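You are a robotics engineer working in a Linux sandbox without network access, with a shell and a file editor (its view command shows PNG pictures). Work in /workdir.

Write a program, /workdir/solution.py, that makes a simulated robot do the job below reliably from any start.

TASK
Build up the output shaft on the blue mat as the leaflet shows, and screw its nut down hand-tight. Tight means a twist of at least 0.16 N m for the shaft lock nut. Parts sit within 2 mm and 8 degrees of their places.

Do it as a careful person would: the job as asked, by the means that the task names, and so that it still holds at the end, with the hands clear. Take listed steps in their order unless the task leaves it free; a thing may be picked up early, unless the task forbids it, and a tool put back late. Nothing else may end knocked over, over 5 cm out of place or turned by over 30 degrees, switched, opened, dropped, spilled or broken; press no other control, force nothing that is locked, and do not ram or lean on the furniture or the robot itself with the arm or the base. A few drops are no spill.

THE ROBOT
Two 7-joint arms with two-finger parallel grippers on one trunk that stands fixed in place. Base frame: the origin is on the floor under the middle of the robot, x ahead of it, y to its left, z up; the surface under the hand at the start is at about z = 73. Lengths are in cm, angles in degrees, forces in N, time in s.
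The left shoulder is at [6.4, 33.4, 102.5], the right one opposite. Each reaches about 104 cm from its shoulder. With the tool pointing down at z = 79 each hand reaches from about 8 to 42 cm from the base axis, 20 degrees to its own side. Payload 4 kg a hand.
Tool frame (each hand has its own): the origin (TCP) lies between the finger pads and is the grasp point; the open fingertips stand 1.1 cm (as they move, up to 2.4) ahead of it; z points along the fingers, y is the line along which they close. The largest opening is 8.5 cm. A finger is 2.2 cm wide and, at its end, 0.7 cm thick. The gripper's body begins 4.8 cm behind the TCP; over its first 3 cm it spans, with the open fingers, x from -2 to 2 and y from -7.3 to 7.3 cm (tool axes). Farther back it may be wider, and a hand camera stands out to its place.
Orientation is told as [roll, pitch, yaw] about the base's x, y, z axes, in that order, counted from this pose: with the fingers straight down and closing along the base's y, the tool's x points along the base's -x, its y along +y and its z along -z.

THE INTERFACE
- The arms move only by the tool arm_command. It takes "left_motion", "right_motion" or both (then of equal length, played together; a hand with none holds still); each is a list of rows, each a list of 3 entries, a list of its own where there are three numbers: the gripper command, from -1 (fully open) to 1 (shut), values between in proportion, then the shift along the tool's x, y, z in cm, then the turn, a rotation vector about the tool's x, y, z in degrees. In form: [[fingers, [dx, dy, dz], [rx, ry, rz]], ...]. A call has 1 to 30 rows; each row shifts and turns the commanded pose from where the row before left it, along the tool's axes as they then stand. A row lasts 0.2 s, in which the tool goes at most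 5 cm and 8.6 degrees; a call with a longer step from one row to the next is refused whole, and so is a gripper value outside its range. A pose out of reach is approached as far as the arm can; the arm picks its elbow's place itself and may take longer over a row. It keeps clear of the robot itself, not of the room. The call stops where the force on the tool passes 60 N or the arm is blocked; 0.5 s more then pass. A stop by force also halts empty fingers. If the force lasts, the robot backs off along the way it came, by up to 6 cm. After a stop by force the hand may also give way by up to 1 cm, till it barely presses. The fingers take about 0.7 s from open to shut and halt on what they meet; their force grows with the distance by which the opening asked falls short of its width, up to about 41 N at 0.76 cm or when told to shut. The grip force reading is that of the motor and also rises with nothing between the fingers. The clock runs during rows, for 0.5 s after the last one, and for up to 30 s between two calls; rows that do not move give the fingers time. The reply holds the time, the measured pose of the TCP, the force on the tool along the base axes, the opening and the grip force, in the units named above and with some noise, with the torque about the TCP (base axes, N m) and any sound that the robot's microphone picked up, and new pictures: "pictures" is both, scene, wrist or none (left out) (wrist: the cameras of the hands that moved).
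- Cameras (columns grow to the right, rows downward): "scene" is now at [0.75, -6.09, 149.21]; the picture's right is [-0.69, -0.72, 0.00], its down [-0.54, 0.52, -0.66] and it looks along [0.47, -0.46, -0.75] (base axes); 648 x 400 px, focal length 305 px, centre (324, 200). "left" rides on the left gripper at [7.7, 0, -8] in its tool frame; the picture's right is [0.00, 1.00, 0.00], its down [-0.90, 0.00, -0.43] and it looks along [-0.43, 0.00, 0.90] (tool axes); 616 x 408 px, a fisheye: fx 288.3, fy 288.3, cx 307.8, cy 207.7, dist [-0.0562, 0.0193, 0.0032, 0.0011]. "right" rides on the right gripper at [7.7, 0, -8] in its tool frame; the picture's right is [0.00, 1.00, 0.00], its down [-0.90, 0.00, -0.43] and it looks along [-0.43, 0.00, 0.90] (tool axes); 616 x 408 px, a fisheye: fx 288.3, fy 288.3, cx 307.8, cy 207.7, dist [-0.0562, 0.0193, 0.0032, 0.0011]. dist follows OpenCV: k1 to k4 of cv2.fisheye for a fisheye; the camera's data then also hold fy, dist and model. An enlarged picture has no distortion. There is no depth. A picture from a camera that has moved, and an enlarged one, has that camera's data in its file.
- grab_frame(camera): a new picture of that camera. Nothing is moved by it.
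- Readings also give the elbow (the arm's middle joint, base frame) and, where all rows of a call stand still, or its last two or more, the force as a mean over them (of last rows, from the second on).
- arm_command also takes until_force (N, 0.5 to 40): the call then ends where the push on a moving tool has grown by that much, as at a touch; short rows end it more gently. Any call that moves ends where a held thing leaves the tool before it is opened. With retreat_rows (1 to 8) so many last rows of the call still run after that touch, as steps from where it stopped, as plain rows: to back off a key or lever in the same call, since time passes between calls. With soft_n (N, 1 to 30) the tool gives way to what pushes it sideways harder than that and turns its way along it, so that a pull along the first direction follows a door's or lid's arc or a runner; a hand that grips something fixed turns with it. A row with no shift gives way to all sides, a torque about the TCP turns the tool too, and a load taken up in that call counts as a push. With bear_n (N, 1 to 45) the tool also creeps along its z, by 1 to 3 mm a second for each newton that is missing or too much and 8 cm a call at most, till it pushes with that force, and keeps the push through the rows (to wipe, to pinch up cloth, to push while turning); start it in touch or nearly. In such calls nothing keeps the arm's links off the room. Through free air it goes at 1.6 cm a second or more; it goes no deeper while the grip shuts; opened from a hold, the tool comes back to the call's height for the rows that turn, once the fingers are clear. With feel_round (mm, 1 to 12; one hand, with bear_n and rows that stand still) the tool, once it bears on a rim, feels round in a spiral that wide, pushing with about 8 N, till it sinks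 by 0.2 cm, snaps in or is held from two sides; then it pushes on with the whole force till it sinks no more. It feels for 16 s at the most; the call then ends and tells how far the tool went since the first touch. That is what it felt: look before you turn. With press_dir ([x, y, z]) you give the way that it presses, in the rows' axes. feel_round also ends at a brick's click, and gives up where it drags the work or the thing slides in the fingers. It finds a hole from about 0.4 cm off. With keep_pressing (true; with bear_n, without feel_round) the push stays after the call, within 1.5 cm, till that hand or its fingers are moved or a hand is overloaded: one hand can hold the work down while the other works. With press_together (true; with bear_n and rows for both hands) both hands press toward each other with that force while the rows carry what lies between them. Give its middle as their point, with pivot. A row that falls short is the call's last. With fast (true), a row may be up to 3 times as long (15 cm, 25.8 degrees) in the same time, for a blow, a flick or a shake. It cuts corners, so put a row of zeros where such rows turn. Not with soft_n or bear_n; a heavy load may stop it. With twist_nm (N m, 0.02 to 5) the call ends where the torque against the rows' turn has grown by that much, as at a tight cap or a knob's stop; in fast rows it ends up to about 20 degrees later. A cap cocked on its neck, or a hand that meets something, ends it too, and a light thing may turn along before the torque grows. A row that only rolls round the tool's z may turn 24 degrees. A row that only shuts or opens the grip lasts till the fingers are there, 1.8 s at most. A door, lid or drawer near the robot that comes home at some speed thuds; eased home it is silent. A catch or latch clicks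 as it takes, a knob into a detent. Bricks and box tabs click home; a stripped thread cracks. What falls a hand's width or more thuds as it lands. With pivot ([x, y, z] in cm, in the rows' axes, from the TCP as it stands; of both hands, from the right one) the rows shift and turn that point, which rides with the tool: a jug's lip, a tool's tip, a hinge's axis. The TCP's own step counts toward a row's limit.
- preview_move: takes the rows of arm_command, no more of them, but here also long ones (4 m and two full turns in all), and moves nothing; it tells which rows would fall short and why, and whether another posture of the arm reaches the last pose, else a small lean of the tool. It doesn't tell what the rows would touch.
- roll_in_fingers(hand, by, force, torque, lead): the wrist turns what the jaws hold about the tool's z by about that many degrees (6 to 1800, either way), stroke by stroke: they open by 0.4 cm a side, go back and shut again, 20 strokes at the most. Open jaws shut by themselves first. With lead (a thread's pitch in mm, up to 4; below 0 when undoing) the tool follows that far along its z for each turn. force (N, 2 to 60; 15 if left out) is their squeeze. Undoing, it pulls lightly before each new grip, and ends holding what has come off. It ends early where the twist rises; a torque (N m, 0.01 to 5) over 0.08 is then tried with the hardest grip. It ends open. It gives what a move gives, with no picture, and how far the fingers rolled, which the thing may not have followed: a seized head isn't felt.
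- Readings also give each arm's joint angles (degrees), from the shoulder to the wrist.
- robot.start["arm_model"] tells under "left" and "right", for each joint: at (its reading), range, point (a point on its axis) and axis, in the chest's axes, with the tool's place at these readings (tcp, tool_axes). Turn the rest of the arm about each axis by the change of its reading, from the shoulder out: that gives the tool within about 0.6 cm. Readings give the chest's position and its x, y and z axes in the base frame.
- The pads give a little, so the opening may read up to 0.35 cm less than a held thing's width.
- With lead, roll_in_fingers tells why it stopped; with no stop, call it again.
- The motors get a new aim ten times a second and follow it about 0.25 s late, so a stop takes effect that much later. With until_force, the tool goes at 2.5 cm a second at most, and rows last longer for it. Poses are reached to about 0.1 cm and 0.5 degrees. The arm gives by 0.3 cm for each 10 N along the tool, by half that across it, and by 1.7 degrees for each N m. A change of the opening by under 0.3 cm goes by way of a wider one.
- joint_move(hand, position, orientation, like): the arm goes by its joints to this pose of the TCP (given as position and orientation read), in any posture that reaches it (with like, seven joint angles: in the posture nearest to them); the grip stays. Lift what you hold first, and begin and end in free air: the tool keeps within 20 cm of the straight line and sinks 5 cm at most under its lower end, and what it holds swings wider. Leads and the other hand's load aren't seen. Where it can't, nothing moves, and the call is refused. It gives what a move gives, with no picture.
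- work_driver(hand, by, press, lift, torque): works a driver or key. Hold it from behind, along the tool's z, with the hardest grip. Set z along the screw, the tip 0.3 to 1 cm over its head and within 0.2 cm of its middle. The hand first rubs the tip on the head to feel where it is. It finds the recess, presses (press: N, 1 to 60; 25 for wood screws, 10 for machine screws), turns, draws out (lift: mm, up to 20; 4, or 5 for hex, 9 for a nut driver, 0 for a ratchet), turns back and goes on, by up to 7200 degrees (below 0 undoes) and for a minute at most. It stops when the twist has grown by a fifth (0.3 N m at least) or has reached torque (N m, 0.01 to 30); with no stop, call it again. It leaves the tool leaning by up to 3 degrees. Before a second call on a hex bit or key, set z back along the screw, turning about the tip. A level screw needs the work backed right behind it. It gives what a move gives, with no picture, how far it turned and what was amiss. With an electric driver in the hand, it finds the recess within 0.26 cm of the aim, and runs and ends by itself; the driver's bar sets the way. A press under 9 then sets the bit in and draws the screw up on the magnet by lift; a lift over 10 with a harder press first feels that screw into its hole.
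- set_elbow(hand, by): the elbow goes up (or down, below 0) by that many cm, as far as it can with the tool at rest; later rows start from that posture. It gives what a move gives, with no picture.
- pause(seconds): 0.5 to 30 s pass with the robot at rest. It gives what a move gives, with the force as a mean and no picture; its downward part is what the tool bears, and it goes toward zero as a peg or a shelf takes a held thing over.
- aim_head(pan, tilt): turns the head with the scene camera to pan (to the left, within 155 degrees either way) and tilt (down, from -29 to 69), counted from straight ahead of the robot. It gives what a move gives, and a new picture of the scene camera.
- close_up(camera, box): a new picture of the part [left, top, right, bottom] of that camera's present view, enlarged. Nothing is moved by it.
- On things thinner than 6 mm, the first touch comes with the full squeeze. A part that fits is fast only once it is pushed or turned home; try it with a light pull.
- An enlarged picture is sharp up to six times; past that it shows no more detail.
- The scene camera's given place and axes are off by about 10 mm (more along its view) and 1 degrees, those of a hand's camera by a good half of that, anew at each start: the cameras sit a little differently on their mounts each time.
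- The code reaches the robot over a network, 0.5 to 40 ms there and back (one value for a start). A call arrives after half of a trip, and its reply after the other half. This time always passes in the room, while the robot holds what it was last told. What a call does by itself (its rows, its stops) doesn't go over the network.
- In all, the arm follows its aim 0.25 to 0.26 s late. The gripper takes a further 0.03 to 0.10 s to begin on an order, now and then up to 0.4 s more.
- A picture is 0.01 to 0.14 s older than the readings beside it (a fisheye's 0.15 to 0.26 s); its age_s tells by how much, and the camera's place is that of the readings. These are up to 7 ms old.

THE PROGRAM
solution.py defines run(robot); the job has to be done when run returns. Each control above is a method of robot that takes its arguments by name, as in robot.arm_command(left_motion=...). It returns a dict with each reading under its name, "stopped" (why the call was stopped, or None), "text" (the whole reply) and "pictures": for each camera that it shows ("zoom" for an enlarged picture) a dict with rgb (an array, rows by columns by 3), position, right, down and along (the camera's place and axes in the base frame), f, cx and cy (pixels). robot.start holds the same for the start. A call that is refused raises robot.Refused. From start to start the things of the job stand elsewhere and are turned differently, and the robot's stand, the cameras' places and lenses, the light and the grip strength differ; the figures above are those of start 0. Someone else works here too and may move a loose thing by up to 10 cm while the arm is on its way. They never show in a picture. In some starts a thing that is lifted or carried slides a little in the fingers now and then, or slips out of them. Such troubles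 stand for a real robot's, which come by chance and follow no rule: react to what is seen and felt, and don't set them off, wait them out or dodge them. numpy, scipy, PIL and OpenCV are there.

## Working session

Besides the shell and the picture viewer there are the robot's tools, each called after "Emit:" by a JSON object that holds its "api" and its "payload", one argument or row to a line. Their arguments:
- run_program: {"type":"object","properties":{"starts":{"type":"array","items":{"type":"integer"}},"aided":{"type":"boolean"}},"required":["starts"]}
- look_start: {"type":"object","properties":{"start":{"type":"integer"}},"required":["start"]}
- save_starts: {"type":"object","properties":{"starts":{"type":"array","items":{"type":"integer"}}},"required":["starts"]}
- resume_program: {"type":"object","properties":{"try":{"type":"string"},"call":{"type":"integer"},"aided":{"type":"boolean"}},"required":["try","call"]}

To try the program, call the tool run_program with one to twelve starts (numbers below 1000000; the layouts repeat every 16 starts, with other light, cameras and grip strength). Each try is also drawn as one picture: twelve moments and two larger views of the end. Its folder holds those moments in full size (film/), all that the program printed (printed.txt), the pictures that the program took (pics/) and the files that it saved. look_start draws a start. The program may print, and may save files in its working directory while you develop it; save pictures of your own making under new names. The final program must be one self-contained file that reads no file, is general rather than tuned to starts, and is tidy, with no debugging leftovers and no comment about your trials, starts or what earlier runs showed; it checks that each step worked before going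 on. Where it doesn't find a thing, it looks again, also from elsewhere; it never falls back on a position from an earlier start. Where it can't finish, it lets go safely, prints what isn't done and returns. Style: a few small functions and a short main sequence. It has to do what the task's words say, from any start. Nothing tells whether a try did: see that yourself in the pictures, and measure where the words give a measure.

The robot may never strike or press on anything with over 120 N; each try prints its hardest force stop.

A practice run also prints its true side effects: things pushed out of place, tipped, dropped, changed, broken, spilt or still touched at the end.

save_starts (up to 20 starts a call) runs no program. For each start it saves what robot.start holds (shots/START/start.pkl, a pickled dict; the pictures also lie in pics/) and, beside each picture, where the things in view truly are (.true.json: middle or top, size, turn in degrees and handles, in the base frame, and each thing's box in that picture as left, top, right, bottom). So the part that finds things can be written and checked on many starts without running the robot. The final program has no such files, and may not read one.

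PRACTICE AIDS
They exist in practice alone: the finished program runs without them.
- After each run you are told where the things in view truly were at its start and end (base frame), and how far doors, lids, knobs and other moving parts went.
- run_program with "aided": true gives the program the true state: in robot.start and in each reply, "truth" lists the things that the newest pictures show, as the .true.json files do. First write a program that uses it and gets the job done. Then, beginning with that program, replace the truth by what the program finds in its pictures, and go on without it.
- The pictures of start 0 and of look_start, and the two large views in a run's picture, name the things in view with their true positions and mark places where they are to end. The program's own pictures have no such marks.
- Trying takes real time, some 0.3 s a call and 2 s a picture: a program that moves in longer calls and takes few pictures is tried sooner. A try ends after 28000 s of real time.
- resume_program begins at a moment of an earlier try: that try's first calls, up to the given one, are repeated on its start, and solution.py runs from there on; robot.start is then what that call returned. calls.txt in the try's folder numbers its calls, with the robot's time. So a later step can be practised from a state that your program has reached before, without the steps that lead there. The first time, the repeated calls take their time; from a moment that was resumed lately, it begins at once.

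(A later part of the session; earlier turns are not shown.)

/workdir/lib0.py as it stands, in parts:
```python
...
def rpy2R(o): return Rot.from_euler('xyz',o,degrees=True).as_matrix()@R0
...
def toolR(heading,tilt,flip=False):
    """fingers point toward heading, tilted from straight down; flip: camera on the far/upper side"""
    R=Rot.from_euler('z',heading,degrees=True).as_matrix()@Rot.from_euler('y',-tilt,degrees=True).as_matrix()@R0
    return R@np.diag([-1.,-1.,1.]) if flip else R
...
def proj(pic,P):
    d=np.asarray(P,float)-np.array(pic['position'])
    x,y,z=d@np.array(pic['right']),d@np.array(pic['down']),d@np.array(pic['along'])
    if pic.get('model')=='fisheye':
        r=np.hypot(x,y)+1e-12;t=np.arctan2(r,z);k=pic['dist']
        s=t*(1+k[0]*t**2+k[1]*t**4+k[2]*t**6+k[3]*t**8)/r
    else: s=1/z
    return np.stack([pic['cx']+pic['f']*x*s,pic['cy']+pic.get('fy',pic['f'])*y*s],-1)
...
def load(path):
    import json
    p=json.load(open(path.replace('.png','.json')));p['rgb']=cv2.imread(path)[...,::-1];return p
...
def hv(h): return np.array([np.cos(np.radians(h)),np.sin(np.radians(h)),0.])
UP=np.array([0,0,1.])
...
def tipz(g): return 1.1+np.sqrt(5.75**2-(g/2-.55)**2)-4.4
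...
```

```bash
cd /workdir; cat > t_ik.py <<'E'
exec(open('lib0.py').read());exec(open('exp1.py').read())
import json,glob
np.set_printoptions(suppress=True,precision=1,linewidth=200)
LIM=np.array([175,126,175,145,175,117,175.])
def postures(side,p,R,sw=np.arange(-80,81,10.)):
    s=1 if side=='right' else -1
    S=np.array([6,-33*s,102.5]);a,b=42.07,31.43;W=p-30.95*R[:,2];d=np.linalg.norm(W-S)
    if not 20<d<a+b-.5: return None
    n=(W-S)/d;u=UP-n*n[2];u/=np.linalg.norm(u);v=np.cross(n,u);al=(a*a-b*b+d*d)/2/d
    E=S+al*n+np.sqrt(a*a-al*al)*(np.cos(np.radians(sw))[:,None]*u+np.sin(np.radians(sw))[:,None]*v)
    z=(E-S)/a;f=(W-E)/b;y=np.cross(z,f);y/=np.linalg.norm(y,axis=1,keepdims=True)
    up=np.stack([np.cross(y,z),y,z],-1);fo=np.stack([np.cross(y,f),y,f],-1)
    q13=Rot.from_matrix(up).as_euler('ZYZ',degrees=True);q57=Rot.from_matrix(fo.transpose(0,2,1)@R@np.diag([-1,-1,1.])).as_euler('ZYZ',degrees=True)
    q=np.c_[q13,np.degrees(np.arccos((z*f).sum(1))),q57]*[s,1,-s,1,-s,1,-s]
    return q,E,W
def best(side,p,R):
    o=postures(side,p,R)
    if o is None: return -99,None
    q,E,W=o;m=np.minimum((LIM-abs(q)).min(1),q[:,5]-5)-.0*abs(q[:,2]);m=np.where(E[:,2]>105,m,-99);k=np.argmax(m);return m[k],q[k]
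if __name__=='__main__':
    print(postures('right',np.array([48.01,-49.83,95.39]),rpy2R([-0.1,-42.0,-109.7]))[0][5:12])
    for T,H,side in(((47.7,-50.5),-44,'right'),((68,-2),0,'right'),((68,-2),0,'left')):
        print(side,T)
        for h in range(-180,180,10):
            R=toolR(h,55,True);r=[best(side,np.r_[T,z]-R@[-1.1,0,2.3],R) for z in(77,88,99)]
            print(h,[round(x[0]) for x in r],r[0][1],r[2][1])
E
python3 t_ik.py
```

```text
[[ 30.3  41.8  45.6  92.   14.   65.4  72.6]
 [ 22.9  38.   31.9  92.   23.2  68.   64.2]
 [ 13.6  35.5  16.5  92.   31.6  71.7  56.5]
 [  3.1  34.6   0.   92.   39.3  76.5  49.6]
 [ -7.4  35.5 -16.5  92.   46.3  82.   43.5]
 [-16.7  38.  -31.9  92.   52.5  88.2  38.2]
 [-24.1  41.8 -45.6  92.   58.2  94.9  33.6]]
right (47.7, -50.5)
-180 [-3, -11, -26] [  -9.7   81.7   20.2   31.9   -1.7  120.  -157.4] [  -9.8   69.5   31.3   20.    -1.2  143.1 -145.2]
-170 [4, -4, -17] [  -5.    78.9   20.3   39.2    3.5  113.4 -151.5] [  -1.9   67.    42.8   30.    -1.8  134.2 -132.8]
-160 [12, 4, -8] [   2.9   77.4   30.7   47.3    0.5  105.5 -142. ] [   4.8   63.7   44.2   39.7    2.8  124.8 -126.1]
-150 [20, 13, 2] [  11.6   76.9   41.1   55.9   -3.2   96.8 -132.3] [  14.1   63.1   56.3   49.4   -0.3  114.8 -115.6]
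-140 [30, 22, 12] [  17.4   74.4   41.7   64.8    0.2   87.2 -128.4] [  21.3   60.5   58.3   58.9    2.3  104.6 -110.7]
-130 [40, 33, 23] [  23.    72.    42.3   73.8    3.5   77.  -125.2] [ 30.7  62.2  70.6  68.3  -2.8  94.  -99.9]
-120 [51, 44, 34] [  32.3   73.9   52.5   82.9   -2.9   66.1 -114.8] [ 37.8  60.2  73.   77.6  -1.5  83.1 -95.1]
-110 [50, 53, 45] [  33.4   67.8   43.7   92.    11.1   55.3 -121.9] [ 44.7  58.3  75.7  86.7  -0.6  72.  -90.1]
-100 [41, 44, 49] [  32.3   61.9   34.3  101.    29.6   47.2 -133.8] [  45.5   44.8   59.5   95.8   19.6   63.4 -103.4]
-90 [32, 35, 40] [  35.6   60.3   34.8  110.    41.3   37.  -140.7] [  12.3   27.2    0.   104.6   55.8   75.4 -131.2]
-80 [19, 26, 32] [  37.8   59.2   35.2  118.9   61.7   28.6 -156.1] [  53.    33.    57.4  113.1   39.2   46.  -109.8]
-70 [9, 18, 24] [ 57.2  82.1  69.4 127.5 -96.1  13.9  -0.2] [  50.4   23.9   49.2  121.1   57.4   42.8 -120. ]
-60 [9, 9, 16] [ 20.3  53.3  12.3 135.6 116.7  49.  165.6] [  11.    12.8   -0.   128.6   79.    52.1 -131.6]
-50 [2, 2, 10] [ 38.3  65.7  43.5 143.1 160.2  42.1 123.2] [  63.6   17.7   69.2  135.1   91.    23.2 -133.8]
-40 [-4, -4, 5] [ 29.2  68.3  42.  149.2 170.9  62.9 124.1] [  68.    15.9   82.   140.2  133.6   15.6 -163.1]
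-30 [-99, -99, 2] None [  61.6   29.8  101.3  143.3 -125.3   31.   110.2]
-20 [-99, -99, 1] None [  37.7   50.7  114.4  143.9 -105.1   77.5  104.4]
-10 [-6, -6, 3] [ -74.6   74.7  -50.   151.4  178.9   72.2 -116.9] [  34.4   15.4   87.2  141.9 -108.7   46.5  128.7]
0 [-1, -1, 7] [ -40.4   56.5   11.7  146.  -135.3   77.3 -170.2] [ 17.2  31.6  92.1 137.6 -95.9  78.6 128.7]
10 [6, 6, 13] [ -17.5   70.3   52.9  139.1 -117.8  104.9  168.3] [-110.4   62.7 -108.9  131.6   79.7   32.7  -27.3]
20 [13, 14, 20] [ -90.    63.7  -44.9  131.2 -120.5   18.2 -151.3] [-110.6   64.5 -105.   124.6   55.6   32.2    6.4]
30 [12, 22, 28] [-90.2  63.6 -45.2 122.7 -64.3  17.1 158.1] [-39.5  21.8  25.1 116.7 -69.8  73.2 134.8]
40 [28, 31, 37] [-82.3  59.7 -35.  114.  -49.   32.9 146.2] [-42.9  26.4  21.3 108.4 -63.7  80.  135.5]
50 [38, 40, 45] [-79.4  61.1 -34.5 105.1 -34.1  42.6 136.2] [-97.6  49.4 -71.5  99.7 -10.7  56.1  92.3]
60 [45, 49, 50] [-81.   67.  -44.   96.  -13.4  50.2 121.9] [-93.2  57.5 -77.1  90.8   0.3  66.9  87.8]
70 [53, 48, 39] [-80.3  73.2 -52.8  86.9   1.8  61.  113.4] [-86.5  59.4 -74.2  81.7   1.   78.2  92.9]
80 [45, 37, 28] [-74.7  74.9 -52.2  77.8   4.3  72.3 116.6] [-79.4  61.3 -71.6  72.4   2.1  89.2  97.7]
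90 [34, 27, 17] [-65.4  73.3 -41.9  68.8  -1.7  82.7 126.9] [-70.   59.3 -59.3  63.1  -3.3  99.9 108.7]
100 [24, 17, 7] [-59.7  75.7 -41.4  59.9   1.7  92.6 130.5] [-62.8  61.9 -57.2  53.6  -0.9 110.3 113.3]
110 [15, 8, -3] [-50.8  76.1 -30.9  51.1  -2.4 101.7 140. ] [-55.7  64.6 -55.4  44.1   2.1 120.4 118.7]
120 [7, -1, -13] [-45.5  78.9 -30.5  42.8   2.  110.  144.8] [-46.7  65.5 -43.4  34.4  -0.4 130.  129.6]
130 [0, -8, -22] [-37.9  80.5 -20.2  35.   -0.7 117.2 154.6] [-38.4  67.8 -31.7  24.5  -1.8 139.2 141.2]
140 [-6, -14, -31] [-31.2  82.5 -10.1  28.5  -2.9 122.9 164.5] [-31.3  71.3 -20.6  14.1  -1.7 147.9 153.8]
150 [-10, -18, -99] [-27.2  84.3 -10.   24.1   3.3 126.5 171.6] None
160 [-10, -19, -99] [ -21.7   84.5    0.    23.3    1.8  127.2 -177.9] None
170 [-8, -16, -99] [ -16.1   83.4   10.    26.2    0.2  124.8 -167.6] None
right (68, -2)
-180 [-99, -99, -99] None None
-170 [-99, -99, -99] None None
-160 [-99, -99, -99] None None
-150 [-99, -99, -99] None None
-140 [-99, -99, -99] None None
-130 [-99, -99, -99] None None
-120 [-99, -99, -99] None None
-110 [-99, -99, -99] None None
-100 [-99, -99, -99] None None
-90 [-99, -99, -99] None None
-80 [-99, -99, -99] None None
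-70 [-99, -99, -99] None None
-60 [-99, 18, -99] [  53.9   93.3   79.6   14.1  -26.6   94.8 -100.4] None
-50 [45, 42, 32] [  60.7   80.6   40.5   43.2   15.1   70.5 -105.2] [ 62.6  69.4  64.   34.9  -3.   84.9 -82.6]
-40 [54, 56, 50] [  53.7   70.1   10.6   60.1   52.5   63.1 -120.6] [ 70.7  65.3  67.4  53.9  -4.6  66.5 -75.1]
-30 [46, 56, 55] [  54.3   65.3   11.    73.4   62.7   51.4 -126.2] [  55.2   46.6   13.3   67.9   50.9   62.4 -100.4]
-20 [40, 52, 54] [  29.1   65.9  -33.    84.6  103.8   72.1 -134.5] [  39.1   41.1  -14.7   79.3   74.    62.8 -107.8]
-10 [42, 50, 55] [  19.4   67.4  -43.8   93.8  118.4   74.2 -132.7] [  26.1   38.9  -31.2   88.6   87.2   60.1 -109.1]
0 [43, 44, 49] [  14.    66.   -44.3  101.2  128.1   68.7 -132.1] [   6.2   44.7  -59.6   95.9  103.1   66.4 -105.2]
10 [37, 39, 44] [  13.7   60.9  -34.6  106.5  138.1   56.1 -138.3] [  -1.4   43.   -62.1  101.1  107.1   55.6 -101.1]
20 [27, 36, 41] [  -7.    75.8  -62.4  109.4  147.7   63.6 -109.9] [-14.   54.7 -82.1 104.  114.2  59.9 -86.8]
30 [26, 35, 41] [  65.    82.    70.2  109.8 -149.1   64.6   99.1] [  69.8   61.3   90.   104.3 -116.3   63.9   79.6]
40 [33, 37, 43] [  47.2   65.    44.7  107.7 -141.8   59.8  129.8] [  56.9   42.7   62.6  102.3 -108.2   51.9   99.5]
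50 [42, 42, 47] [  41.    65.7   44.5  103.1 -131.3   66.8  131.7] [  49.3   44.1   60.5   97.8 -104.4   63.1  104.1]
60 [42, 49, 52] [  35.4   66.9   44.    96.3 -121.3   72.6  132.6] [ 36.4  41.5  45.7  91.1 -94.8  65.  108.5]
70 [40, 50, 55] [  25.3   65.1   33.3   87.7 -106.9   70.4  135.2] [ 15.2  39.6  15.1  82.4 -75.9  59.5 107.9]
80 [44, 53, 53] [  4.8  63.5   0.   77.1 -75.7  54.8 131.4] [ -2.3  44.7 -13.7  71.7 -52.3  58.4 100.4]
90 [53, 55, 56] [ -0.8  68.5 -10.7  64.6 -55.3  59.2 122.1] [-19.6  64.2 -68.3  58.6   5.5  61.4  72.4]
100 [49, 48, 38] [ -6.4  76.8 -30.8  49.  -27.   66.5 109.7] [-12.4  67.9 -65.1  41.7   3.4  78.7  80.4]
110 [32, 27, -99] [ -2.5  85.7 -40.   26.6 -13.2  84.9 106. ] None
120 [-99, -99, -99] None None
130 [-99, -99, -99] None None
140 [-99, -99, -99] None None
150 [-99, -99, -99] None None
160 [-99, -99, -99] None None
170 [-99, -99, -99] None None
left (68, -2)
-180 [-99, -99, -99] None None
-170 [-99, -99, -99] None None
-160 [-99, -99, -99] None None
-150 [-99, -99, -99] None None
-140 [-99, -99, -99] None None
-130 [-99, -99, -99] None None
-120 [-99, -99, -99] None None
-110 [32, 28, -99] [  3.   85.8 -30.   23.3 -23.8  85.  106. ] None
-100 [50, 50, 40] [  0.6  75.8 -20.6  47.4 -38.4  67.2 111.9] [ -8.2  68.3 -64.8  39.9   3.9  76.9  78.5]
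-90 [52, 55, 55] [  2.9  68.9 -10.7  63.3 -56.7  57.1 120.2] [-16.7  68.4 -77.7  57.3  18.1  60.4  63.8]
-80 [45, 55, 56] [  8.7  63.9  -0.   75.9 -77.7  52.6 129.7] [  8.7  44.8   0.   70.5 -62.3  61.2 102. ]
-70 [42, 53, 53] [  29.3   65.4   33.2   86.3 -109.1   67.6  132.8] [ 27.   42.3  29.1  81.  -84.1  63.6 106.7]
-60 [45, 50, 56] [  39.4   67.2   43.9   94.6 -123.5   69.2  129.8] [ 40.1  42.2  45.   89.4 -95.7  61.3 105.5]
-50 [42, 44, 49] [  45.2   66.1   44.3  100.8 -133.4   62.8  128.8] [  56.5   50.5   69.7   95.6 -109.2   66.9   97.9]
-40 [31, 40, 46] [  56.    70.5   53.8  104.8 -143.6   60.3  118.5] [-19.6  68.5 -95.8  99.4 110.1  53.4 -55.2]
-30 [26, 39, 44] [  68.7   82.1   70.3  106.2 -148.6   58.7   95. ] [  72.2   55.4   80.8  100.9 -112.5   51.    78.7]
-20 [30, 40, 45] [   2.2   70.4  -53.8  105.1  144.5   59.2 -118. ] [ -8.3  62.  -88.4  99.7 117.4  69.9 -83. ]
-10 [41, 44, 49] [  13.    66.   -44.3  101.4  134.5   62.  -128.6] [   5.2   44.6  -59.7   96.1  105.3   57.7 -100.1]
0 [45, 50, 55] [  18.8   67.1  -43.9   95.4  124.5   68.5 -129.7] [  18.    41.9  -45.3   90.2   96.3   60.2 -105.3]
10 [43, 52, 54] [  24.1   68.8  -43.3   87.3  115.4   74.2 -129.8] [  31.3   41.8  -29.3   82.1   84.7   62.5 -106.7]
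20 [44, 56, 55] [  50.    63.5   -0.    77.2   79.2   51.6 -130.5] [  50.    44.1    0.    71.8   62.9   59.8 -102.1]
30 [51, 55, 56] [  51.1   67.9   -0.    64.9   67.5   61.2 -124.1] [ 66.1  54.3  36.5  58.9  27.9  60.5 -88. ]
40 [51, 52, 42] [  58.6   75.1   20.7   49.4   39.1   65.5 -112.2] [ 68.1  67.8  65.2  42.2  -4.1  74.8 -77.6]
50 [36, 31, -99] [  58.4   85.6   40.    27.    14.1   81.3 -103.7] None
60 [-99, -99, -99] None None
70 [-99, -99, -99] None None
80 [-99, -99, -99] None None
90 [-99, -99, -99] None None
100 [-99, -99, -99] None None
110 [-99, -99, -99] None None
120 [-99, -99, -99] None None
130 [-99, -99, -99] None None
140 [-99, -99, -99] None None
150 [-99, -99, -99] None None
160 [-99, -99, -99] None None
170 [-99, -99, -99] None None
```

```bash
cd /workdir; cat > t_plate.py <<'E'
from lib0 import *
def plan_view(pic,c,z,half,res):
    g=np.stack(np.meshgrid(np.arange(-half,half,res),np.arange(-half,half,res)),-1)+np.array(c[:2])
    P=np.dstack([g,np.full(g.shape[:2],z)]);uv=proj(pic,P).astype(np.float32)
    uv[(P-pic['position'])@np.array(pic['along'])<1]=-9
    return cv2.remap(pic['rgb'],uv[...,0],uv[...,1],cv2.INTER_LINEAR),g
def find_plate(pic):
    res=.25;im,g=plan_view(pic,[50,0],74,100,res)
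    r,gr,b=im.astype(float).transpose(2,0,1)+8
    yellow=((b<.62*gr)&(gr<1.05*r)&(gr>.6*r)).astype(np.uint8);blue=(b>1.25*r)&(b>1.05*gr)
    out=[]
    for c in cv2.findContours(cv2.morphologyEx(yellow,cv2.MORPH_CLOSE,np.ones((9,9))),cv2.RETR_EXTERNAL,cv2.CHAIN_APPROX_SIMPLE)[0]:
        (x,y),(w,h),a=cv2.minAreaRect(c)
        if w<h: w,h,a=h,w,a+90
        if h*res<5: continue
        m=np.zeros_like(yellow);cv2.fillConvexPoly(m,cv2.convexHull(c),1);ring=cv2.dilate(m,np.ones((21,21)))>cv2.dilate(m,np.ones((5,5)))
        out.append((np.round(g[0,0]+np.array([x,y])*res,1).tolist(),round(w*res,1),round(h*res,1),round(a),round(m.sum()/w/h,2),round(blue[ring].mean(),2),im[int(y),int(x)].tolist()))
    return out
if __name__=='__main__':
  for i in range(16):
    st=pickle.load(open(f'shots/{i}/start.pkl','rb'))
    for cam in ('scene','right','left'): print(i,cam,find_plate(st['pictures'][cam]))
E
python3 t_plate.py
```

```text
0 scene [([79.1, 11.5], 9.0, 8.7, 135, np.float64(0.84), np.float64(0.91), [51, 72, 103]), ([48.8, -49.9], 11.7, 9.2, 43, np.float64(1.0), np.float64(0.95), [22, 19, 16]), ([57.0, -69.0], 11.5, 5.9, 60, np.float64(0.74), np.float64(0.21), [97, 80, 45]), ([-3.4, -95.1], 19.8, 9.8, 180, np.float64(0.58), np.float64(0.0), [80, 67, 33])]
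0 right [([75.8, 11.9], 8.5, 7.8, 180, np.float64(0.83), np.float64(0.81), [61, 72, 87])]
0 left [([74.4, 10.5], 8.8, 7.5, 0, np.float64(0.85), np.float64(0.7), [54, 78, 117]), ([46.6, -49.6], 11.7, 8.8, 45, np.float64(1.0), np.float64(0.97), [20, 20, 19])]
1 scene [([47.4, 61.6], 8.8, 8.2, 180, np.float64(0.84), np.float64(0.87), [76, 100, 137]), ([70.6, -0.6], 11.2, 8.8, 90, np.float64(1.02), np.float64(0.8), [32, 29, 27]), ([71.9, -73.0], 16.0, 14.7, 90, np.float64(0.77), np.float64(0.0), [189, 176, 172])]
1 right [([46.1, 61.5], 8.2, 8.1, 172, np.float64(0.84), np.float64(0.85), [70, 86, 105]), ([69.1, -2.8], 11.5, 8.7, 90, np.float64(0.9), np.float64(0.8), [22, 21, 18]), ([69.6, -75.1], 16.2, 14.2, 90, np.float64(0.77), np.float64(0.0), [96, 93, 95])]
1 left [([45.6, 61.9], 8.8, 8.2, 180, np.float64(0.85), np.float64(0.89), [78, 104, 140]), ([69.4, -1.0], 11.5, 8.8, 90, np.float64(1.03), np.float64(0.84), [34, 31, 27]), ([70.4, -72.9], 16.2, 14.8, 90, np.float64(0.75), np.float64(0.0), [199, 191, 183])]
2 scene [([73.3, 9.7], 9.0, 8.1, 148, np.float64(0.83), np.float64(0.89), [72, 95, 130]), ([45.6, -49.7], 11.5, 9.0, 45, np.float64(0.99), np.float64(0.93), [28, 24, 22]), ([-4.5, -95.6], 18.0, 8.8, 180, np.float64(0.57), np.float64(0.0), [137, 105, 32])]
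2 right [([73.8, 12.8], 8.5, 8.0, 180, np.float64(0.84), np.float64(0.84), [89, 110, 137])]
2 left [([76.5, 10.5], 9.3, 8.8, 174, np.float64(0.84), np.float64(0.9), [80, 108, 153]), ([47.5, -52.1], 12.2, 9.4, 45, np.float64(0.98), np.float64(0.94), [36, 32, 27])]
3 scene [([76.5, 11.4], 9.0, 8.2, 180, np.float64(0.83), np.float64(0.89), [60, 85, 121]), ([47.9, -49.7], 11.3, 8.7, 45, np.float64(0.99), np.float64(0.84), [26, 26, 25]), ([-2.6, -96.0], 17.2, 8.0, 180, np.float64(0.57), np.float64(0.0), [132, 110, 48])]
3 right [([74.8, 13.1], 8.5, 7.8, 180, np.float64(0.85), np.float64(0.74), [72, 82, 93]), ([47.7, -52.5], 10.2, 6.0, 46, np.float64(0.68), np.float64(0.6), [40, 37, 34])]
3 left [([75.8, 10.7], 9.0, 8.8, 122, np.float64(0.84), np.float64(0.92), [66, 93, 133]), ([47.6, -51.4], 12.4, 9.2, 45, np.float64(0.95), np.float64(0.9), [29, 27, 25])]
4 scene [([48.8, -50.2], 11.5, 9.2, 45, np.float64(0.99), np.float64(0.87), [29, 26, 23]), ([-5.2, -96.3], 11.5, 6.5, 8, np.float64(0.65), np.float64(0.0), [158, 126, 48])]
4 right [([75.9, 11.9], 8.8, 8.2, 180, np.float64(0.85), np.float64(0.76), [76, 89, 108]), ([47.5, -51.2], 11.7, 8.8, 45, np.float64(1.0), np.float64(0.88), [111, 98, 90])]
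4 left [([74.9, 10.1], 8.9, 8.5, 126, np.float64(0.83), np.float64(0.87), [77, 101, 139]), ([47.7, -50.6], 11.8, 9.2, 45, np.float64(1.0), np.float64(0.92), [33, 30, 28])]
5 scene [([74.6, 9.3], 8.7, 8.0, 135, np.float64(0.83), np.float64(0.86), [58, 80, 111]), ([46.7, -50.8], 11.1, 8.8, 45, np.float64(0.98), np.float64(0.88), [25, 24, 21]), ([-3.9, -96.5], 14.8, 7.0, 180, np.float64(0.57), np.float64(0.0), [146, 121, 52])]
5 right [([76.6, 14.0], 8.8, 8.0, 180, np.float64(0.85), np.float64(0.77), [89, 107, 125]), ([47.2, -52.8], 7.6, 6.4, 45, np.float64(0.7), np.float64(0.62), [67, 66, 64])]
5 left [([75.3, 10.7], 8.8, 8.3, 174, np.float64(0.84), np.float64(0.9), [63, 90, 129]), ([47.8, -49.2], 11.8, 8.8, 45, np.float64(0.95), np.float64(0.9), [27, 26, 24])]
6 scene [([46.5, 63.0], 9.0, 8.5, 180, np.float64(0.84), np.float64(0.86), [60, 81, 108]), ([68.7, -1.0], 11.5, 8.9, 88, np.float64(1.0), np.float64(0.82), [37, 35, 32]), ([68.8, -73.8], 16.5, 15.0, 90, np.float64(0.75), np.float64(0.0), [135, 125, 118])]
6 right [([69.0, -3.0], 11.5, 9.0, 90, np.float64(0.91), np.float64(0.66), [33, 31, 31]), ([88.0, -23.0], 5.5, 5.0, 0, np.float64(0.98), np.float64(0.04), [137, 132, 124]), ([70.5, -76.0], 16.5, 14.5, 90, np.float64(0.75), np.float64(0.0), [127, 123, 120])]
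6 left [([45.7, 59.6], 8.9, 8.1, 14, np.float64(0.83), np.float64(0.9), [69, 90, 118]), ([69.5, -2.2], 12.0, 9.0, 90, np.float64(1.01), np.float64(0.82), [26, 23, 20]), ([71.1, -75.8], 18.0, 14.8, 90, np.float64(0.77), np.float64(0.0), [169, 160, 147])]
7 scene [([44.0, 59.4], 8.5, 7.8, 180, np.float64(0.85), np.float64(0.9), [61, 87, 122]), ([66.5, -1.8], 11.0, 8.5, 90, np.float64(0.99), np.float64(0.86), [33, 30, 26]), ([68.2, -74.0], 16.5, 14.5, 90, np.float64(0.74), np.float64(0.0), [131, 128, 125])]
7 right [([45.5, 61.6], 8.5, 8.2, 180, np.float64(0.84), np.float64(0.63), [107, 112, 120]), ([69.2, -2.9], 11.8, 9.0, 90, np.float64(0.87), np.float64(0.72), [55, 50, 47]), ([89.6, -10.9], 6.1, 5.2, 5, np.float64(1.0), np.float64(0.03), [160, 146, 132]), ([70.4, -76.1], 16.8, 14.8, 90, np.float64(0.76), np.float64(0.0), [178, 164, 155])]
7 left [([44.6, 61.2], 8.8, 8.2, 13, np.float64(0.83), np.float64(0.94), [67, 91, 140]), ([69.4, -3.0], 12.0, 9.2, 90, np.float64(0.97), np.float64(0.78), [24, 22, 21]), ([70.9, -77.8], 15.2, 13.5, 2, np.float64(0.8), np.float64(0.0), [108, 107, 91])]
8 scene [([45.7, 62.6], 9.0, 8.7, 166, np.float64(0.84), np.float64(0.83), [72, 101, 141]), ([69.8, -1.0], 11.5, 9.0, 90, np.float64(1.03), np.float64(0.89), [18, 16, 13]), ([91.8, -14.8], 6.0, 5.0, 180, np.float64(1.01), np.float64(0.14), [217, 215, 207]), ([71.5, -74.9], 16.7, 15.0, 90, np.float64(0.76), np.float64(0.0), [182, 177, 172])]
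8 right [([43.8, 63.6], 8.5, 8.2, 180, np.float64(0.85), np.float64(0.81), [87, 102, 119]), ([68.9, -1.9], 11.9, 9.1, 91, np.float64(1.01), np.float64(0.84), [21, 21, 23]), ([90.5, -14.5], 5.0, 5.0, 90, np.float64(1.03), np.float64(0.13), [133, 130, 123]), ([71.1, -75.9], 16.6, 14.6, 91, np.float64(0.75), np.float64(0.0), [124, 124, 122])]
8 left [([45.5, 60.5], 8.5, 8.5, 90, np.float64(0.84), np.float64(0.93), [84, 112, 150]), ([68.9, -1.9], 11.2, 8.7, 90, np.float64(0.86), np.float64(0.79), [28, 25, 20]), ([69.5, -74.1], 17.2, 14.5, 90, np.float64(0.74), np.float64(0.0), [173, 172, 165])]
9 scene [([49.2, 61.8], 9.1, 8.2, 40, np.float64(0.83), np.float64(0.9), [60, 88, 125]), ([71.9, -1.6], 11.2, 8.8, 90, np.float64(0.96), np.float64(0.8), [33, 32, 29]), ([71.9, -75.1], 15.8, 14.8, 90, np.float64(0.75), np.float64(0.0), [146, 145, 147])]
9 right [([45.2, 64.2], 8.6, 8.5, 82, np.float64(0.84), np.float64(0.7), [98, 112, 126]), ([69.5, -2.2], 12.0, 9.0, 90, np.float64(0.88), np.float64(0.79), [38, 34, 26]), ([70.8, -76.1], 16.2, 14.5, 90, np.float64(0.76), np.float64(0.0), [172, 169, 170])]
9 left [([45.3, 63.5], 9.0, 9.0, 166, np.float64(0.83), np.float64(0.92), [67, 95, 135]), ([70.1, -2.6], 12.2, 9.2, 90, np.float64(1.01), np.float64(0.96), [19, 19, 18]), ([70.8, -73.1], 14.8, 8.4, 6, np.float64(0.94), np.float64(0.0), [91, 85, 49])]
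10 scene [([46.4, 61.0], 8.8, 8.5, 180, np.float64(0.83), np.float64(0.91), [70, 96, 127]), ([69.2, -1.5], 11.5, 9.0, 90, np.float64(1.02), np.float64(0.9), [32, 28, 24]), ([69.9, -74.6], 16.2, 14.8, 90, np.float64(0.79), np.float64(0.0), [175, 171, 160])]
10 right [([45.6, 60.4], 8.2, 7.8, 180, np.float64(0.85), np.float64(0.76), [110, 121, 122]), ([68.8, -3.1], 11.2, 8.5, 90, np.float64(0.78), np.float64(0.76), [28, 29, 26]), ([69.5, -74.6], 15.7, 14.0, 90, np.float64(0.76), np.float64(0.0), [125, 127, 123])]
10 left [([45.1, 63.0], 9.0, 8.9, 76, np.float64(0.84), np.float64(0.88), [77, 102, 135]), ([69.5, -2.1], 11.8, 9.0, 90, np.float64(1.02), np.float64(0.93), [33, 31, 26]), ([88.1, -21.1], 5.6, 5.1, 86, np.float64(0.87), np.float64(0.0), [129, 123, 110]), ([70.8, -75.4], 16.2, 14.5, 90, np.float64(0.76), np.float64(0.0), [175, 172, 161])]
11 scene [([77.0, 10.0], 9.0, 8.0, 180, np.float64(0.84), np.float64(0.86), [69, 94, 131]), ([49.0, -51.1], 11.5, 9.0, 45, np.float64(0.99), np.float64(0.89), [28, 25, 23]), ([-2.1, -96.9], 13.2, 6.2, 180, np.float64(0.57), np.float64(0.0), [132, 106, 44])]
11 right [([75.5, 11.9], 8.6, 8.0, 150, np.float64(0.84), np.float64(0.82), [72, 88, 105]), ([47.3, -54.2], 6.3, 6.0, 48, np.float64(0.8), np.float64(0.55), [97, 86, 55])]
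11 left [([48.5, -50.9], 11.8, 9.0, 45, np.float64(1.01), np.float64(0.93), [21, 19, 17])]
12 scene [([76.3, 15.0], 9.0, 8.8, 120, np.float64(0.84), np.float64(0.91), [66, 91, 129]), ([47.7, -48.2], 11.7, 9.4, 45, np.float64(1.0), np.float64(0.94), [21, 19, 19]), ([-6.1, -97.7], 11.5, 5.8, 45, np.float64(0.66), np.float64(0.0), [92, 78, 38])]
12 right [([74.8, 11.5], 8.5, 7.5, 180, np.float64(0.85), np.float64(0.79), [99, 120, 155]), ([49.1, -48.6], 8.5, 5.3, 135, np.float64(0.85), np.float64(0.62), [80, 73, 66]), ([45.2, -54.2], 7.9, 5.1, 151, np.float64(0.79), np.float64(0.56), [250, 205, 105])]
12 left [([74.5, 10.1], 8.8, 8.5, 174, np.float64(0.84), np.float64(0.9), [85, 113, 159]), ([47.1, -50.2], 11.8, 9.0, 45, np.float64(1.0), np.float64(0.91), [39, 34, 28])]
13 scene [([73.2, 10.7], 8.1, 6.7, 28, np.float64(0.89), np.float64(0.76), [61, 86, 120]), ([46.1, -49.9], 11.3, 8.8, 45, np.float64(1.0), np.float64(0.98), [38, 36, 35]), ([-4.0, -96.5], 15.0, 7.0, 180, np.float64(0.58), np.float64(0.0), [149, 127, 50])]
13 right [([76.1, 12.6], 8.8, 8.2, 180, np.float64(0.84), np.float64(0.81), [77, 97, 127]), ([46.2, -53.7], 7.6, 5.1, 146, np.float64(0.89), np.float64(0.6), [204, 165, 81])]
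13 left [([76.8, 11.5], 9.0, 8.5, 180, np.float64(0.83), np.float64(0.89), [71, 99, 140]), ([48.1, -49.9], 11.8, 9.2, 45, np.float64(0.98), np.float64(0.98), [28, 29, 28])]
14 scene [([79.0, 10.2], 9.0, 8.0, 180, np.float64(0.84), np.float64(0.94), [72, 108, 170]), ([49.2, -51.2], 11.3, 9.0, 45, np.float64(0.99), np.float64(0.96), [34, 35, 36]), ([-0.7, -96.7], 12.7, 6.0, 166, np.float64(0.63), np.float64(0.0), [171, 153, 57])]
14 right [([73.6, 9.3], 7.8, 6.5, 156, np.float64(0.85), np.float64(0.82), [111, 129, 143])]
14 left [([47.6, -52.7], 12.2, 9.2, 45, np.float64(0.98), np.float64(0.98), [30, 30, 32])]
15 scene [([75.1, 10.8], 8.8, 8.0, 180, np.float64(0.84), np.float64(0.92), [74, 107, 155]), ([47.4, -49.4], 11.3, 9.0, 45, np.float64(1.01), np.float64(0.97), [28, 28, 29]), ([-2.5, -95.6], 18.5, 8.8, 180, np.float64(0.57), np.float64(0.0), [112, 93, 30])]
15 right [([76.4, 12.2], 8.5, 7.8, 150, np.float64(0.84), np.float64(0.73), [111, 122, 140]), ([48.1, -54.9], 8.7, 5.2, 178, np.float64(0.67), np.float64(0.61), [254, 210, 108])]
15 left [([75.8, 10.0], 8.8, 8.7, 122, np.float64(0.85), np.float64(0.94), [66, 92, 130]), ([48.6, -50.4], 12.0, 9.2, 45, np.float64(0.96), np.float64(0.97), [31, 28, 25])]
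```

```bash
cd /workdir; cat > t_ik2.py <<'E'
from t_ik import *
def sph(g):
    s=[(8.2,0,-9.1,1.9),(0,0,-11,4.0),(0,0,-16,4.2),(0,0,-21,4.5),(0,0,-26,5),(0,0,-31,7.5),(-4.2,0,-9.3,1.5),(-4.2,0,-11,1.5)]
    for k in (-1,1): s+=[(5.5,3*k,-15.5,2.2),(0,k*(g/2+.35),tipz(g)-1,1.0),(0,k*(g/2+.8),-1.2,1.3),(0,k*(g/2+1.3),-4,1.9),(0,4*k,-7.5,2.1)]
    return np.array(s)
def clear(c,r,obst,S,H):
    o=np.array(obst);dh=np.hypot(c[:,None,0]-o[:,0],c[:,None,1]-o[:,1])-o[:,2];dv=c[:,None,2]-o[:,3]
    b=(np.where(dv>0,np.hypot(np.maximum(dh,0),dv),dh)-r[:,None]).min()
    f=(c-S)@hv(H);l=(c-S)@hv(H+90)
    d=np.maximum(np.maximum((13+(c[:,2]-73)*.577-f)*.866,np.abs(l-4)-21),c[:,2]-100)
    return min(b,(d-r).min())
def options(c,od,obst,S,H,tilt,flip):
    out=[]
    for side in('right','left'):
      for h in range(-180,180,10):
        R=toolR(h,tilt,flip);p=np.r_[c,73.1]-R@[-1.1 if flip else 1.1,0,tipz(od)]
        s=sph(od+1.2);cl=clear(p+s[:,:3]@R.T,s[:,3],obst,S,H)
        if cl<.3: continue
        m,q=best(side,p,R)
        if m<8: continue
        m2=best(side,p+UP*27,R)[0]
        if m2<8: continue
        out.append((side,h,round(min(m,m2)),round(cl,1)))
    return out
for n in range(16):
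    th={}
    for f in glob.glob(f'shots/{n}/pics/*.true.json'):
        for t in json.load(open(f))['things']: th[tuple(t['centre'])]=t
    S,H=(np.array([69.4,-2.1,0]),0) if n in(1,6,7,8,9,10) else (np.array([47.7,-50.5,0]),-45)
    res=[]
    for c,t in th.items():
        obst=[(*u[:2],v['size'][0]/2,v['foot_top_z'][1]) for u,v in th.items() if u!=c]+[(*S[:2],3,97),(*S[:2],6,74.6)]
        o=options(c[:2],t['size'][0],obst,S,H,55,True);o2=options(c[:2],t['size'][0],obst,S,H,42,False)
        res.append('%d/%d(%d)'%(sum(x[0]=='right' for x in o),sum(x[0]=='left' for x in o),len(o2)))
        if len(o)<4: print('   ',c,t['name'],o)
    print(n,' '.join(res))
E
python3 t_ik2.py
```

```text
0 14/9(15) 11/0(15) 18/14(33) 9/9(13) 13/4(15) 12/14(29) 11/3(11) 14/0(15) 11/6(12) 17/11(22) 12/5(10) 15/10(17) 11/0(14) 12/13(21) 15/10(23) 12/0(15)
1 10/19(26) 16/4(18) 10/18(34) 17/20(35) 20/10(29) 13/20(31) 15/7(14) 14/5(17) 4/14(13) 20/17(33) 6/14(17) 15/9(21) 13/0(15) 11/19(22) 7/18(25) 11/4(12)
2 12/8(20) 12/0(18) 18/14(35) 12/12(19) 13/7(16) 11/15(29) 9/3(8) 13/0(17) 12/6(12) 15/9(17) 12/1(11) 11/0(10) 15/0(20) 12/14(24) 15/10(15) 10/0(14)
3 14/9(14) 11/0(16) 18/14(33) 10/8(16) 13/7(14) 12/15(26) 10/3(7) 12/0(15) 12/2(12) 15/11(23) 12/4(12) 12/0(12) 13/0(12) 8/11(18) 15/10(24) 11/0(16)
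    (78.2, -42.7, 73.4) brass synchro ring []
4 14/9(22) 12/0(16) 17/13(31) 9/8(9) 12/6(13) 13/13(26) 10/3(12) 13/0(17) 0/0(0) 16/9(21) 11/3(10) 11/0(9) 12/0(12) 12/13(24) 15/10(25) 10/0(13)
5 13/7(12) 11/0(16) 18/13(33) 9/7(13) 12/5(14) 14/13(30) 9/3(6) 13/0(17) 9/0(8) 17/9(20) 10/3(10) 11/0(13) 17/0(16) 11/14(24) 15/10(23) 8/0(13)
6 9/18(25) 16/5(17) 11/18(33) 8/15(22) 20/10(23) 12/22(33) 14/6(15) 13/4(12) 6/16(17) 22/16(39) 6/15(15) 16/7(21) 13/0(14) 14/20(33) 8/18(25) 12/5(11)
7 14/20(25) 17/5(19) 10/20(31) 14/17(27) 21/12(25) 8/15(18) 12/4(14) 7/0(6) 4/14(15) 21/15(31) 5/13(14) 17/7(19) 14/4(14) 15/17(33) 8/18(25) 11/4(14)
8 10/19(26) 16/6(19) 12/17(35) 14/17(34) 19/12(27) 12/22(32) 16/8(18) 14/5(14) 5/14(12) 22/16(35) 7/15(19) 18/9(20) 14/0(15) 15/20(36) 9/19(24) 12/4(13)
9 15/19(37) 18/7(21) 7/17(22) 10/18(23) 18/11(26) 14/18(37) 16/8(17) 14/5(13) 0/4(4) 21/16(37) 5/14(17) 16/7(23) 16/5(17) 20/20(37) 9/18(17) 9/4(16)
10 9/19(26) 16/6(19) 11/16(31) 13/18(35) 21/12(30) 12/20(32) 14/6(15) 13/4(13) 4/14(12) 20/16(35) 7/15(21) 18/9(22) 13/0(14) 9/17(15) 7/17(21) 13/5(16)
11 12/12(24) 12/0(14) 17/13(32) 10/8(13) 12/8(18) 14/15(32) 10/3(6) 12/0(15) 10/4(12) 16/11(22) 12/5(11) 11/0(12) 11/0(13) 13/13(21) 14/9(15) 10/0(14)
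    (80.0, -41.6, 73.4) brass synchro ring []
    (71.9, -46.7, 73.4) wide black distance ring []
12 13/7(13) 14/0(21) 17/13(33) 9/8(11) 13/7(15) 13/13(29) 10/0(12) 10/0(14) 0/0(0) 15/9(19) 0/0(0) 10/0(12) 13/0(17) 11/14(25) 12/8(24) 7/0(4)
    (77.8, -42.6, 73.4) brass synchro ring []
13 13/13(30) 12/0(18) 17/12(32) 10/12(22) 13/7(17) 9/10(17) 11/3(11) 13/0(16) 0/0(0) 16/10(17) 14/7(15) 11/0(11) 13/0(22) 10/10(25) 14/8(16) 10/0(15)
14 14/9(20) 12/0(18) 14/15(38) 10/12(17) 14/8(18) 10/8(17) 9/3(6) 13/0(15) 11/2(11) 16/9(17) 11/5(13) 11/0(10) 13/0(9) 11/14(22) 13/10(19) 10/0(13)
15 10/5(13) 12/0(20) 15/11(25) 5/5(10) 14/7(15) 13/13(26) 14/9(14) 12/0(18) 8/0(9) 14/11(23) 12/2(7) 13/0(12) 13/0(15) 12/13(23) 14/8(20) 9/0(13)
```

```bash
cd /workdir; mkdir -p src; cat > src/a_base.py <<'E'
import cv2
import numpy as np
from scipy.ndimage import map_coordinates
from scipy.optimize import least_squares, linear_sum_assignment
from scipy.spatial.transform import Rotation

UP = np.array([0.0, 0.0, 1.0])
TABLE = 73.0          # rough height of the mat, measured afresh later
SHAFT_HEIGHT = 22.75  # from the mat to the shaft's end
TRANSIT = 33.0        # above the mat: clears the shaft and the leaflet
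LEAN = 55.0           # lets a held ring run down the shaft with the hand beside it
CAMERA = np.array([7.7, 0.0, -8.0])
JOINT_LIMITS = np.array([175, 126, 175, 145, 175, 117, 175.0])
UPPER_ARM, FOREARM, HAND = 42.07, 31.43, 30.95


class Trouble(Exception):
    """A step did not work."""


# ---------------------------------------------------------------- geometry

def toward(heading):
    return np.array([np.cos(np.radians(heading)), np.sin(np.radians(heading)), 0.0])


def turn(axes, *angles):
    return Rotation.from_euler(axes, angles if len(axes) > 1 else angles[0], degrees=True).as_matrix()


def tool_axes(heading, lean=LEAN):
    """The fingers lean toward the heading, with the camera on top."""
    return turn('ZY', heading, -lean) @ np.diag([1.0, -1.0, -1.0])


def finger_reach(gap):
    """How far the fingertips stand ahead of the TCP at this opening."""
    return np.sqrt(5.75 ** 2 - (gap / 2 - 0.55) ** 2) - 3.3


def finger_corner(gap):
    """The lowest point between the leaning fingers, in tool axes."""
    return np.array([-1.1, 0.0, finger_reach(gap)])


def wrap(angle, period=360.0):
    return (angle + period / 2) % period - period / 2


# ---------------------------------------------------------------- arms

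class Arm:
    SWIVELS = np.radians(np.arange(-70, 71, 10.0))[:, None]

    def __init__(self, robot, side):
        self.robot, self.side = robot, side
        self.sign = 1 if side == 'right' else -1
        self.shoulder = np.array(robot.start['chest position']) + [6.0, -33.0 * self.sign, 0.0]
        self.reply = robot.start
        self.gap = 8.5
        self.mount = np.zeros(6)   # correction of the camera's place and axes
        self.tip = None            # the shaft's end as this arm finds it
        self.p, self.R = self.measured()

    def read(self, name):
        return np.array(self.reply[f'{self.side}_{name}'])

    def measured(self):
        return self.read('position'), turn('xyz', *self.read('orientation')) @ np.diag([-1.0, 1.0, -1.0])

    def postures(self, p, R):
        """Joint angles and elbow places for a range of elbow swivels, or None out of reach."""
        wrist = p - HAND * R[:, 2]
        span = np.linalg.norm(wrist - self.shoulder)
        if not 24 < span < UPPER_ARM + FOREARM - 1:
            return None
        line = (wrist - self.shoulder) / span
        high = (UP - line * line[2]) / np.hypot(line[0], line[1])
        along = (UPPER_ARM ** 2 - FOREARM ** 2 + span ** 2) / (2 * span)
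        out = np.cos(self.SWIVELS) * high + np.sin(self.SWIVELS) * np.cross(line, high)
        elbow = self.shoulder + along * line + np.sqrt(UPPER_ARM ** 2 - along ** 2) * out
        upper, fore = (elbow - self.shoulder) / UPPER_ARM, (wrist - elbow) / FOREARM
        hinge = np.cross(out, line)
        first = Rotation.from_matrix(np.stack([np.cross(hinge, upper), hinge, upper], -1))
        second = Rotation.from_matrix(np.stack([np.cross(hinge, fore), hinge, fore], -1))
        last = second.inv() * Rotation.from_matrix(R @ np.diag([-1.0, -1.0, 1.0]))
        q = np.c_[first.as_euler('ZYZ'), np.arccos((upper * fore).sum(1)), last.as_euler('ZYZ')]
        s = self.sign
        return np.degrees(q) * [s, 1, -s, 1, -s, 1, -s], elbow

    def posture(self, poses):
        """The joint angles at the first pose from which all the poses are easiest, and that ease in degrees."""
        found = [self.postures(p, R) for p, R in poses]
        if any(f is None for f in found):
            return None, -99
        q, elbow = (np.array(part) for part in zip(*found))
        room = np.minimum((JOINT_LIMITS - abs(q)).min(2), np.minimum(q[..., 5] - 10, 2 * (elbow[..., 2] - 108)))
        room = np.minimum(room.min(0), 30) - 99 * (abs(np.diff(q, axis=0))[..., 4:] > 150).any((0, 2))
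        best = np.argmax(room - 3 * abs(self.SWIVELS[:, 0]))
        return q[0, best], room[best]

    def play(self, rows, **options):
        grip = float(np.clip(1 - 2 * self.gap / 8.5, -1, 1))
        rows = [[grip, np.array(shift, float).tolist(), np.array(spin, float).tolist()] for shift, spin in rows]
        self.reply = self.robot.arm_command(**{f'{self.side}_motion': rows}, **options)
        return self.reply['stopped']

    def line(self, p, R=None, step=4.5, **options):
        """A straight move. Returns why it stopped early, if it did."""
        R = self.R if R is None else R
        spin = Rotation.from_matrix(self.R.T @ R).as_rotvec(degrees=True)
        count = int(max(1, np.ceil(np.linalg.norm(p - self.p) / step), np.ceil(np.linalg.norm(spin) / 8)))
        axes = [self.R @ Rotation.from_rotvec(spin * k / count, degrees=True).as_matrix() for k in range(count)]
        rows = [(a.T @ (p - self.p) / count, spin / count) for a in axes]
        for k in range(0, count, 30):
            if self.play(rows[k:k + 30], **options):
                self.p, self.R = self.measured()
                return self.reply['stopped']
        self.p, self.R = p, R
        if np.linalg.norm(self.measured()[0] - p) > 0.8:
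            self.p, self.R = self.measured()
            raise Trouble(f'the {self.side} arm fell short of its aim')
        return None

    def swing(self, p, R, like=None):
        """A move by the joints; over a short way it also trims the pose."""
        like = self.read('joint angles') if like is None else like
        angles = Rotation.from_matrix(R @ np.diag([-1.0, 1.0, -1.0])).as_euler('xyz', degrees=True)
        self.reply = self.robot.joint_move(hand=self.side, position=p.tolist(), orientation=angles.tolist(),
                                           like=like.tolist())
        self.p, self.R = self.measured() if self.reply['stopped'] else (p, R)
        return self.reply['stopped']

    def grip(self, gap):
        self.gap = gap
        return self.play([((0, 0, 0), (0, 0, 0))] * 2)

    def picture(self):
        self.reply = self.robot.pause(seconds=0.5)
        return self.robot.grab_frame(camera=self.side)['pictures'][self.side]
E
cat > src/dev0.py <<'E'
import sys
sys.path.insert(0,'/workdir')
from lib0 import proj
from t_plate import find_plate
def zoom(arm,pic,P,half):
    u,v=proj(pic,P);u=np.clip(u,half,616-half);v=np.clip(v,half,408-half)
    return arm.robot.close_up(camera=arm.side,box=[float(u-half),float(v-half),float(u+half),float(v+half)])['pictures']['zoom']
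def goto(arm,p,R):
    q,room=arm.posture([(p,R)])
    if room<0: print('unreachable',p,room);return False
    try: arm.swing(p,R,q)
    except arm.robot.Refused as e: print('refused',e);return False
    print('t',arm.reply['t'],'want',q.round(),'got',arm.read('joint angles').round());return True
def park(arm): goto(arm,np.array([30,-48.*arm.sign,112]),tool_axes(-30*arm.sign,0))
def plate(pic):
    c=[x for x in find_plate(pic) if 10.5<x[1]<13 and x[4]>.9 and x[5]>.6][0];H=wrap(c[3]+90,180)
    return np.r_[c[0],TABLE+SHAFT_HEIGHT],H
def run(robot):
    L,A=Arm(robot,'left'),Arm(robot,'right')
    T,H=plate(robot.start['pictures']['scene']);print(T,H)
    park(L)
    R=tool_axes(H,12);goto(A,np.r_[T[:2],119]-R@CAMERA,R);pic=A.picture();T,H=plate(pic);print(T,H)
    zoom(A,pic,T,51)
    r=robot.grab_frame(camera='right');things=r.get('truth',[])
    for t in things: zoom(A,pic,t['centre'],51)
    for h,lean,up in ((H,12,8),(H+90,12,8),(H-90,12,8),(H-90,12,22)):
        R=tool_axes(h,lean);goto(A,T+UP*up-R@[-1.1,0,2.3],R);zoom(A,A.picture(),T,51)
    hs=[h for h in range(-180,180,10) if abs(wrap(h-H))<125 and A.posture([(T+UP*z-tool_axes(h)@[-1.1,0,2.3],tool_axes(h)) for z in(10,-19)])[1]>20];print(hs)
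    for h in (hs[1],hs[-2]):
        R=tool_axes(h);p=T-R@[-1.1,0,2.3];goto(A,p+UP*12,R);zoom(A,A.picture(),T,51);A.line(p+UP*2);zoom(A,A.picture(),T,51);A.line(p+UP*12)
E
cat src/a_base.py src/dev0.py > solution.py; python3 - <<'E'
exec(open('/workdir/src/a_base.py').read())
import pickle
class Rb: start=pickle.load(open('/workdir/shots/0/start.pkl','rb'))
A=Arm(Rb,'right');print(A.postures(A.p,A.R)[0].round()[3:12],A.read('joint angles'))
A=Arm(Rb,'left');print(A.postures(A.p,A.R)[0].round()[5:10],A.read('joint angles'))
for s in('left','right'):
    A=Arm(Rb,s);print(A.posture([(np.array([30,-48.*A.sign,112]),tool_axes(-30*A.sign,0))]))
E
```

```text
[[  25.   28.   82.   85.  -28.   91. -124.]
 [  22.   23.   71.   85.  -21.   88. -131.]
 [  15.   17.   56.   85.  -14.   85. -139.]
 [  -0.   13.   33.   85.   -7.   84. -146.]
 [ -26.   12.   -0.   85.   -0.   83. -154.]
 [ -52.   13.  -33.   85.    7.   84. -162.]
 [ -67.   17.  -56.   85.   14.   85. -169.]
 [ -74.   23.  -71.   85.   21.   88. -176.]
 [ -77.   28.  -82.   85.   28.   91.  177.]] [  10.5   13.9   48.    86.2  -10.3   84.4 -142.3]
[[ 38.  40. -26.  41.  17. 102. 125.]
 [ 42.  39. -13.  41.   8. 101. 129.]
 [ 47.  39.   0.  41.   0. 100. 133.]
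 [ 52.  39.  13.  41.  -8. 101. 137.]
 [ 56.  40.  26.  41. -17. 102. 141.]] [ 48.1  38.8   3.4  40.9  -2.2 100.3 134.1]
(array([ 88.90715948,   7.34482507, 128.90516679,  96.89095196,
        -5.71387284,  87.74841588,  10.45414679]), np.float64(29.25158412105077))
(array([ 88.90715948,   7.34482507, 128.90516679,  96.89095196,
        -5.71387284,  87.74841588,  10.45414679]), np.float64(29.25158412105077))
```

```bash
cd /workdir; sed -i 's/np.array(\[30,-48.\*arm.sign,112\])/np.array([40,-55.*arm.sign,112])/' src/dev0.py; cat src/a_base.py src/dev0.py > solution.py
```

```text
(no output)
```

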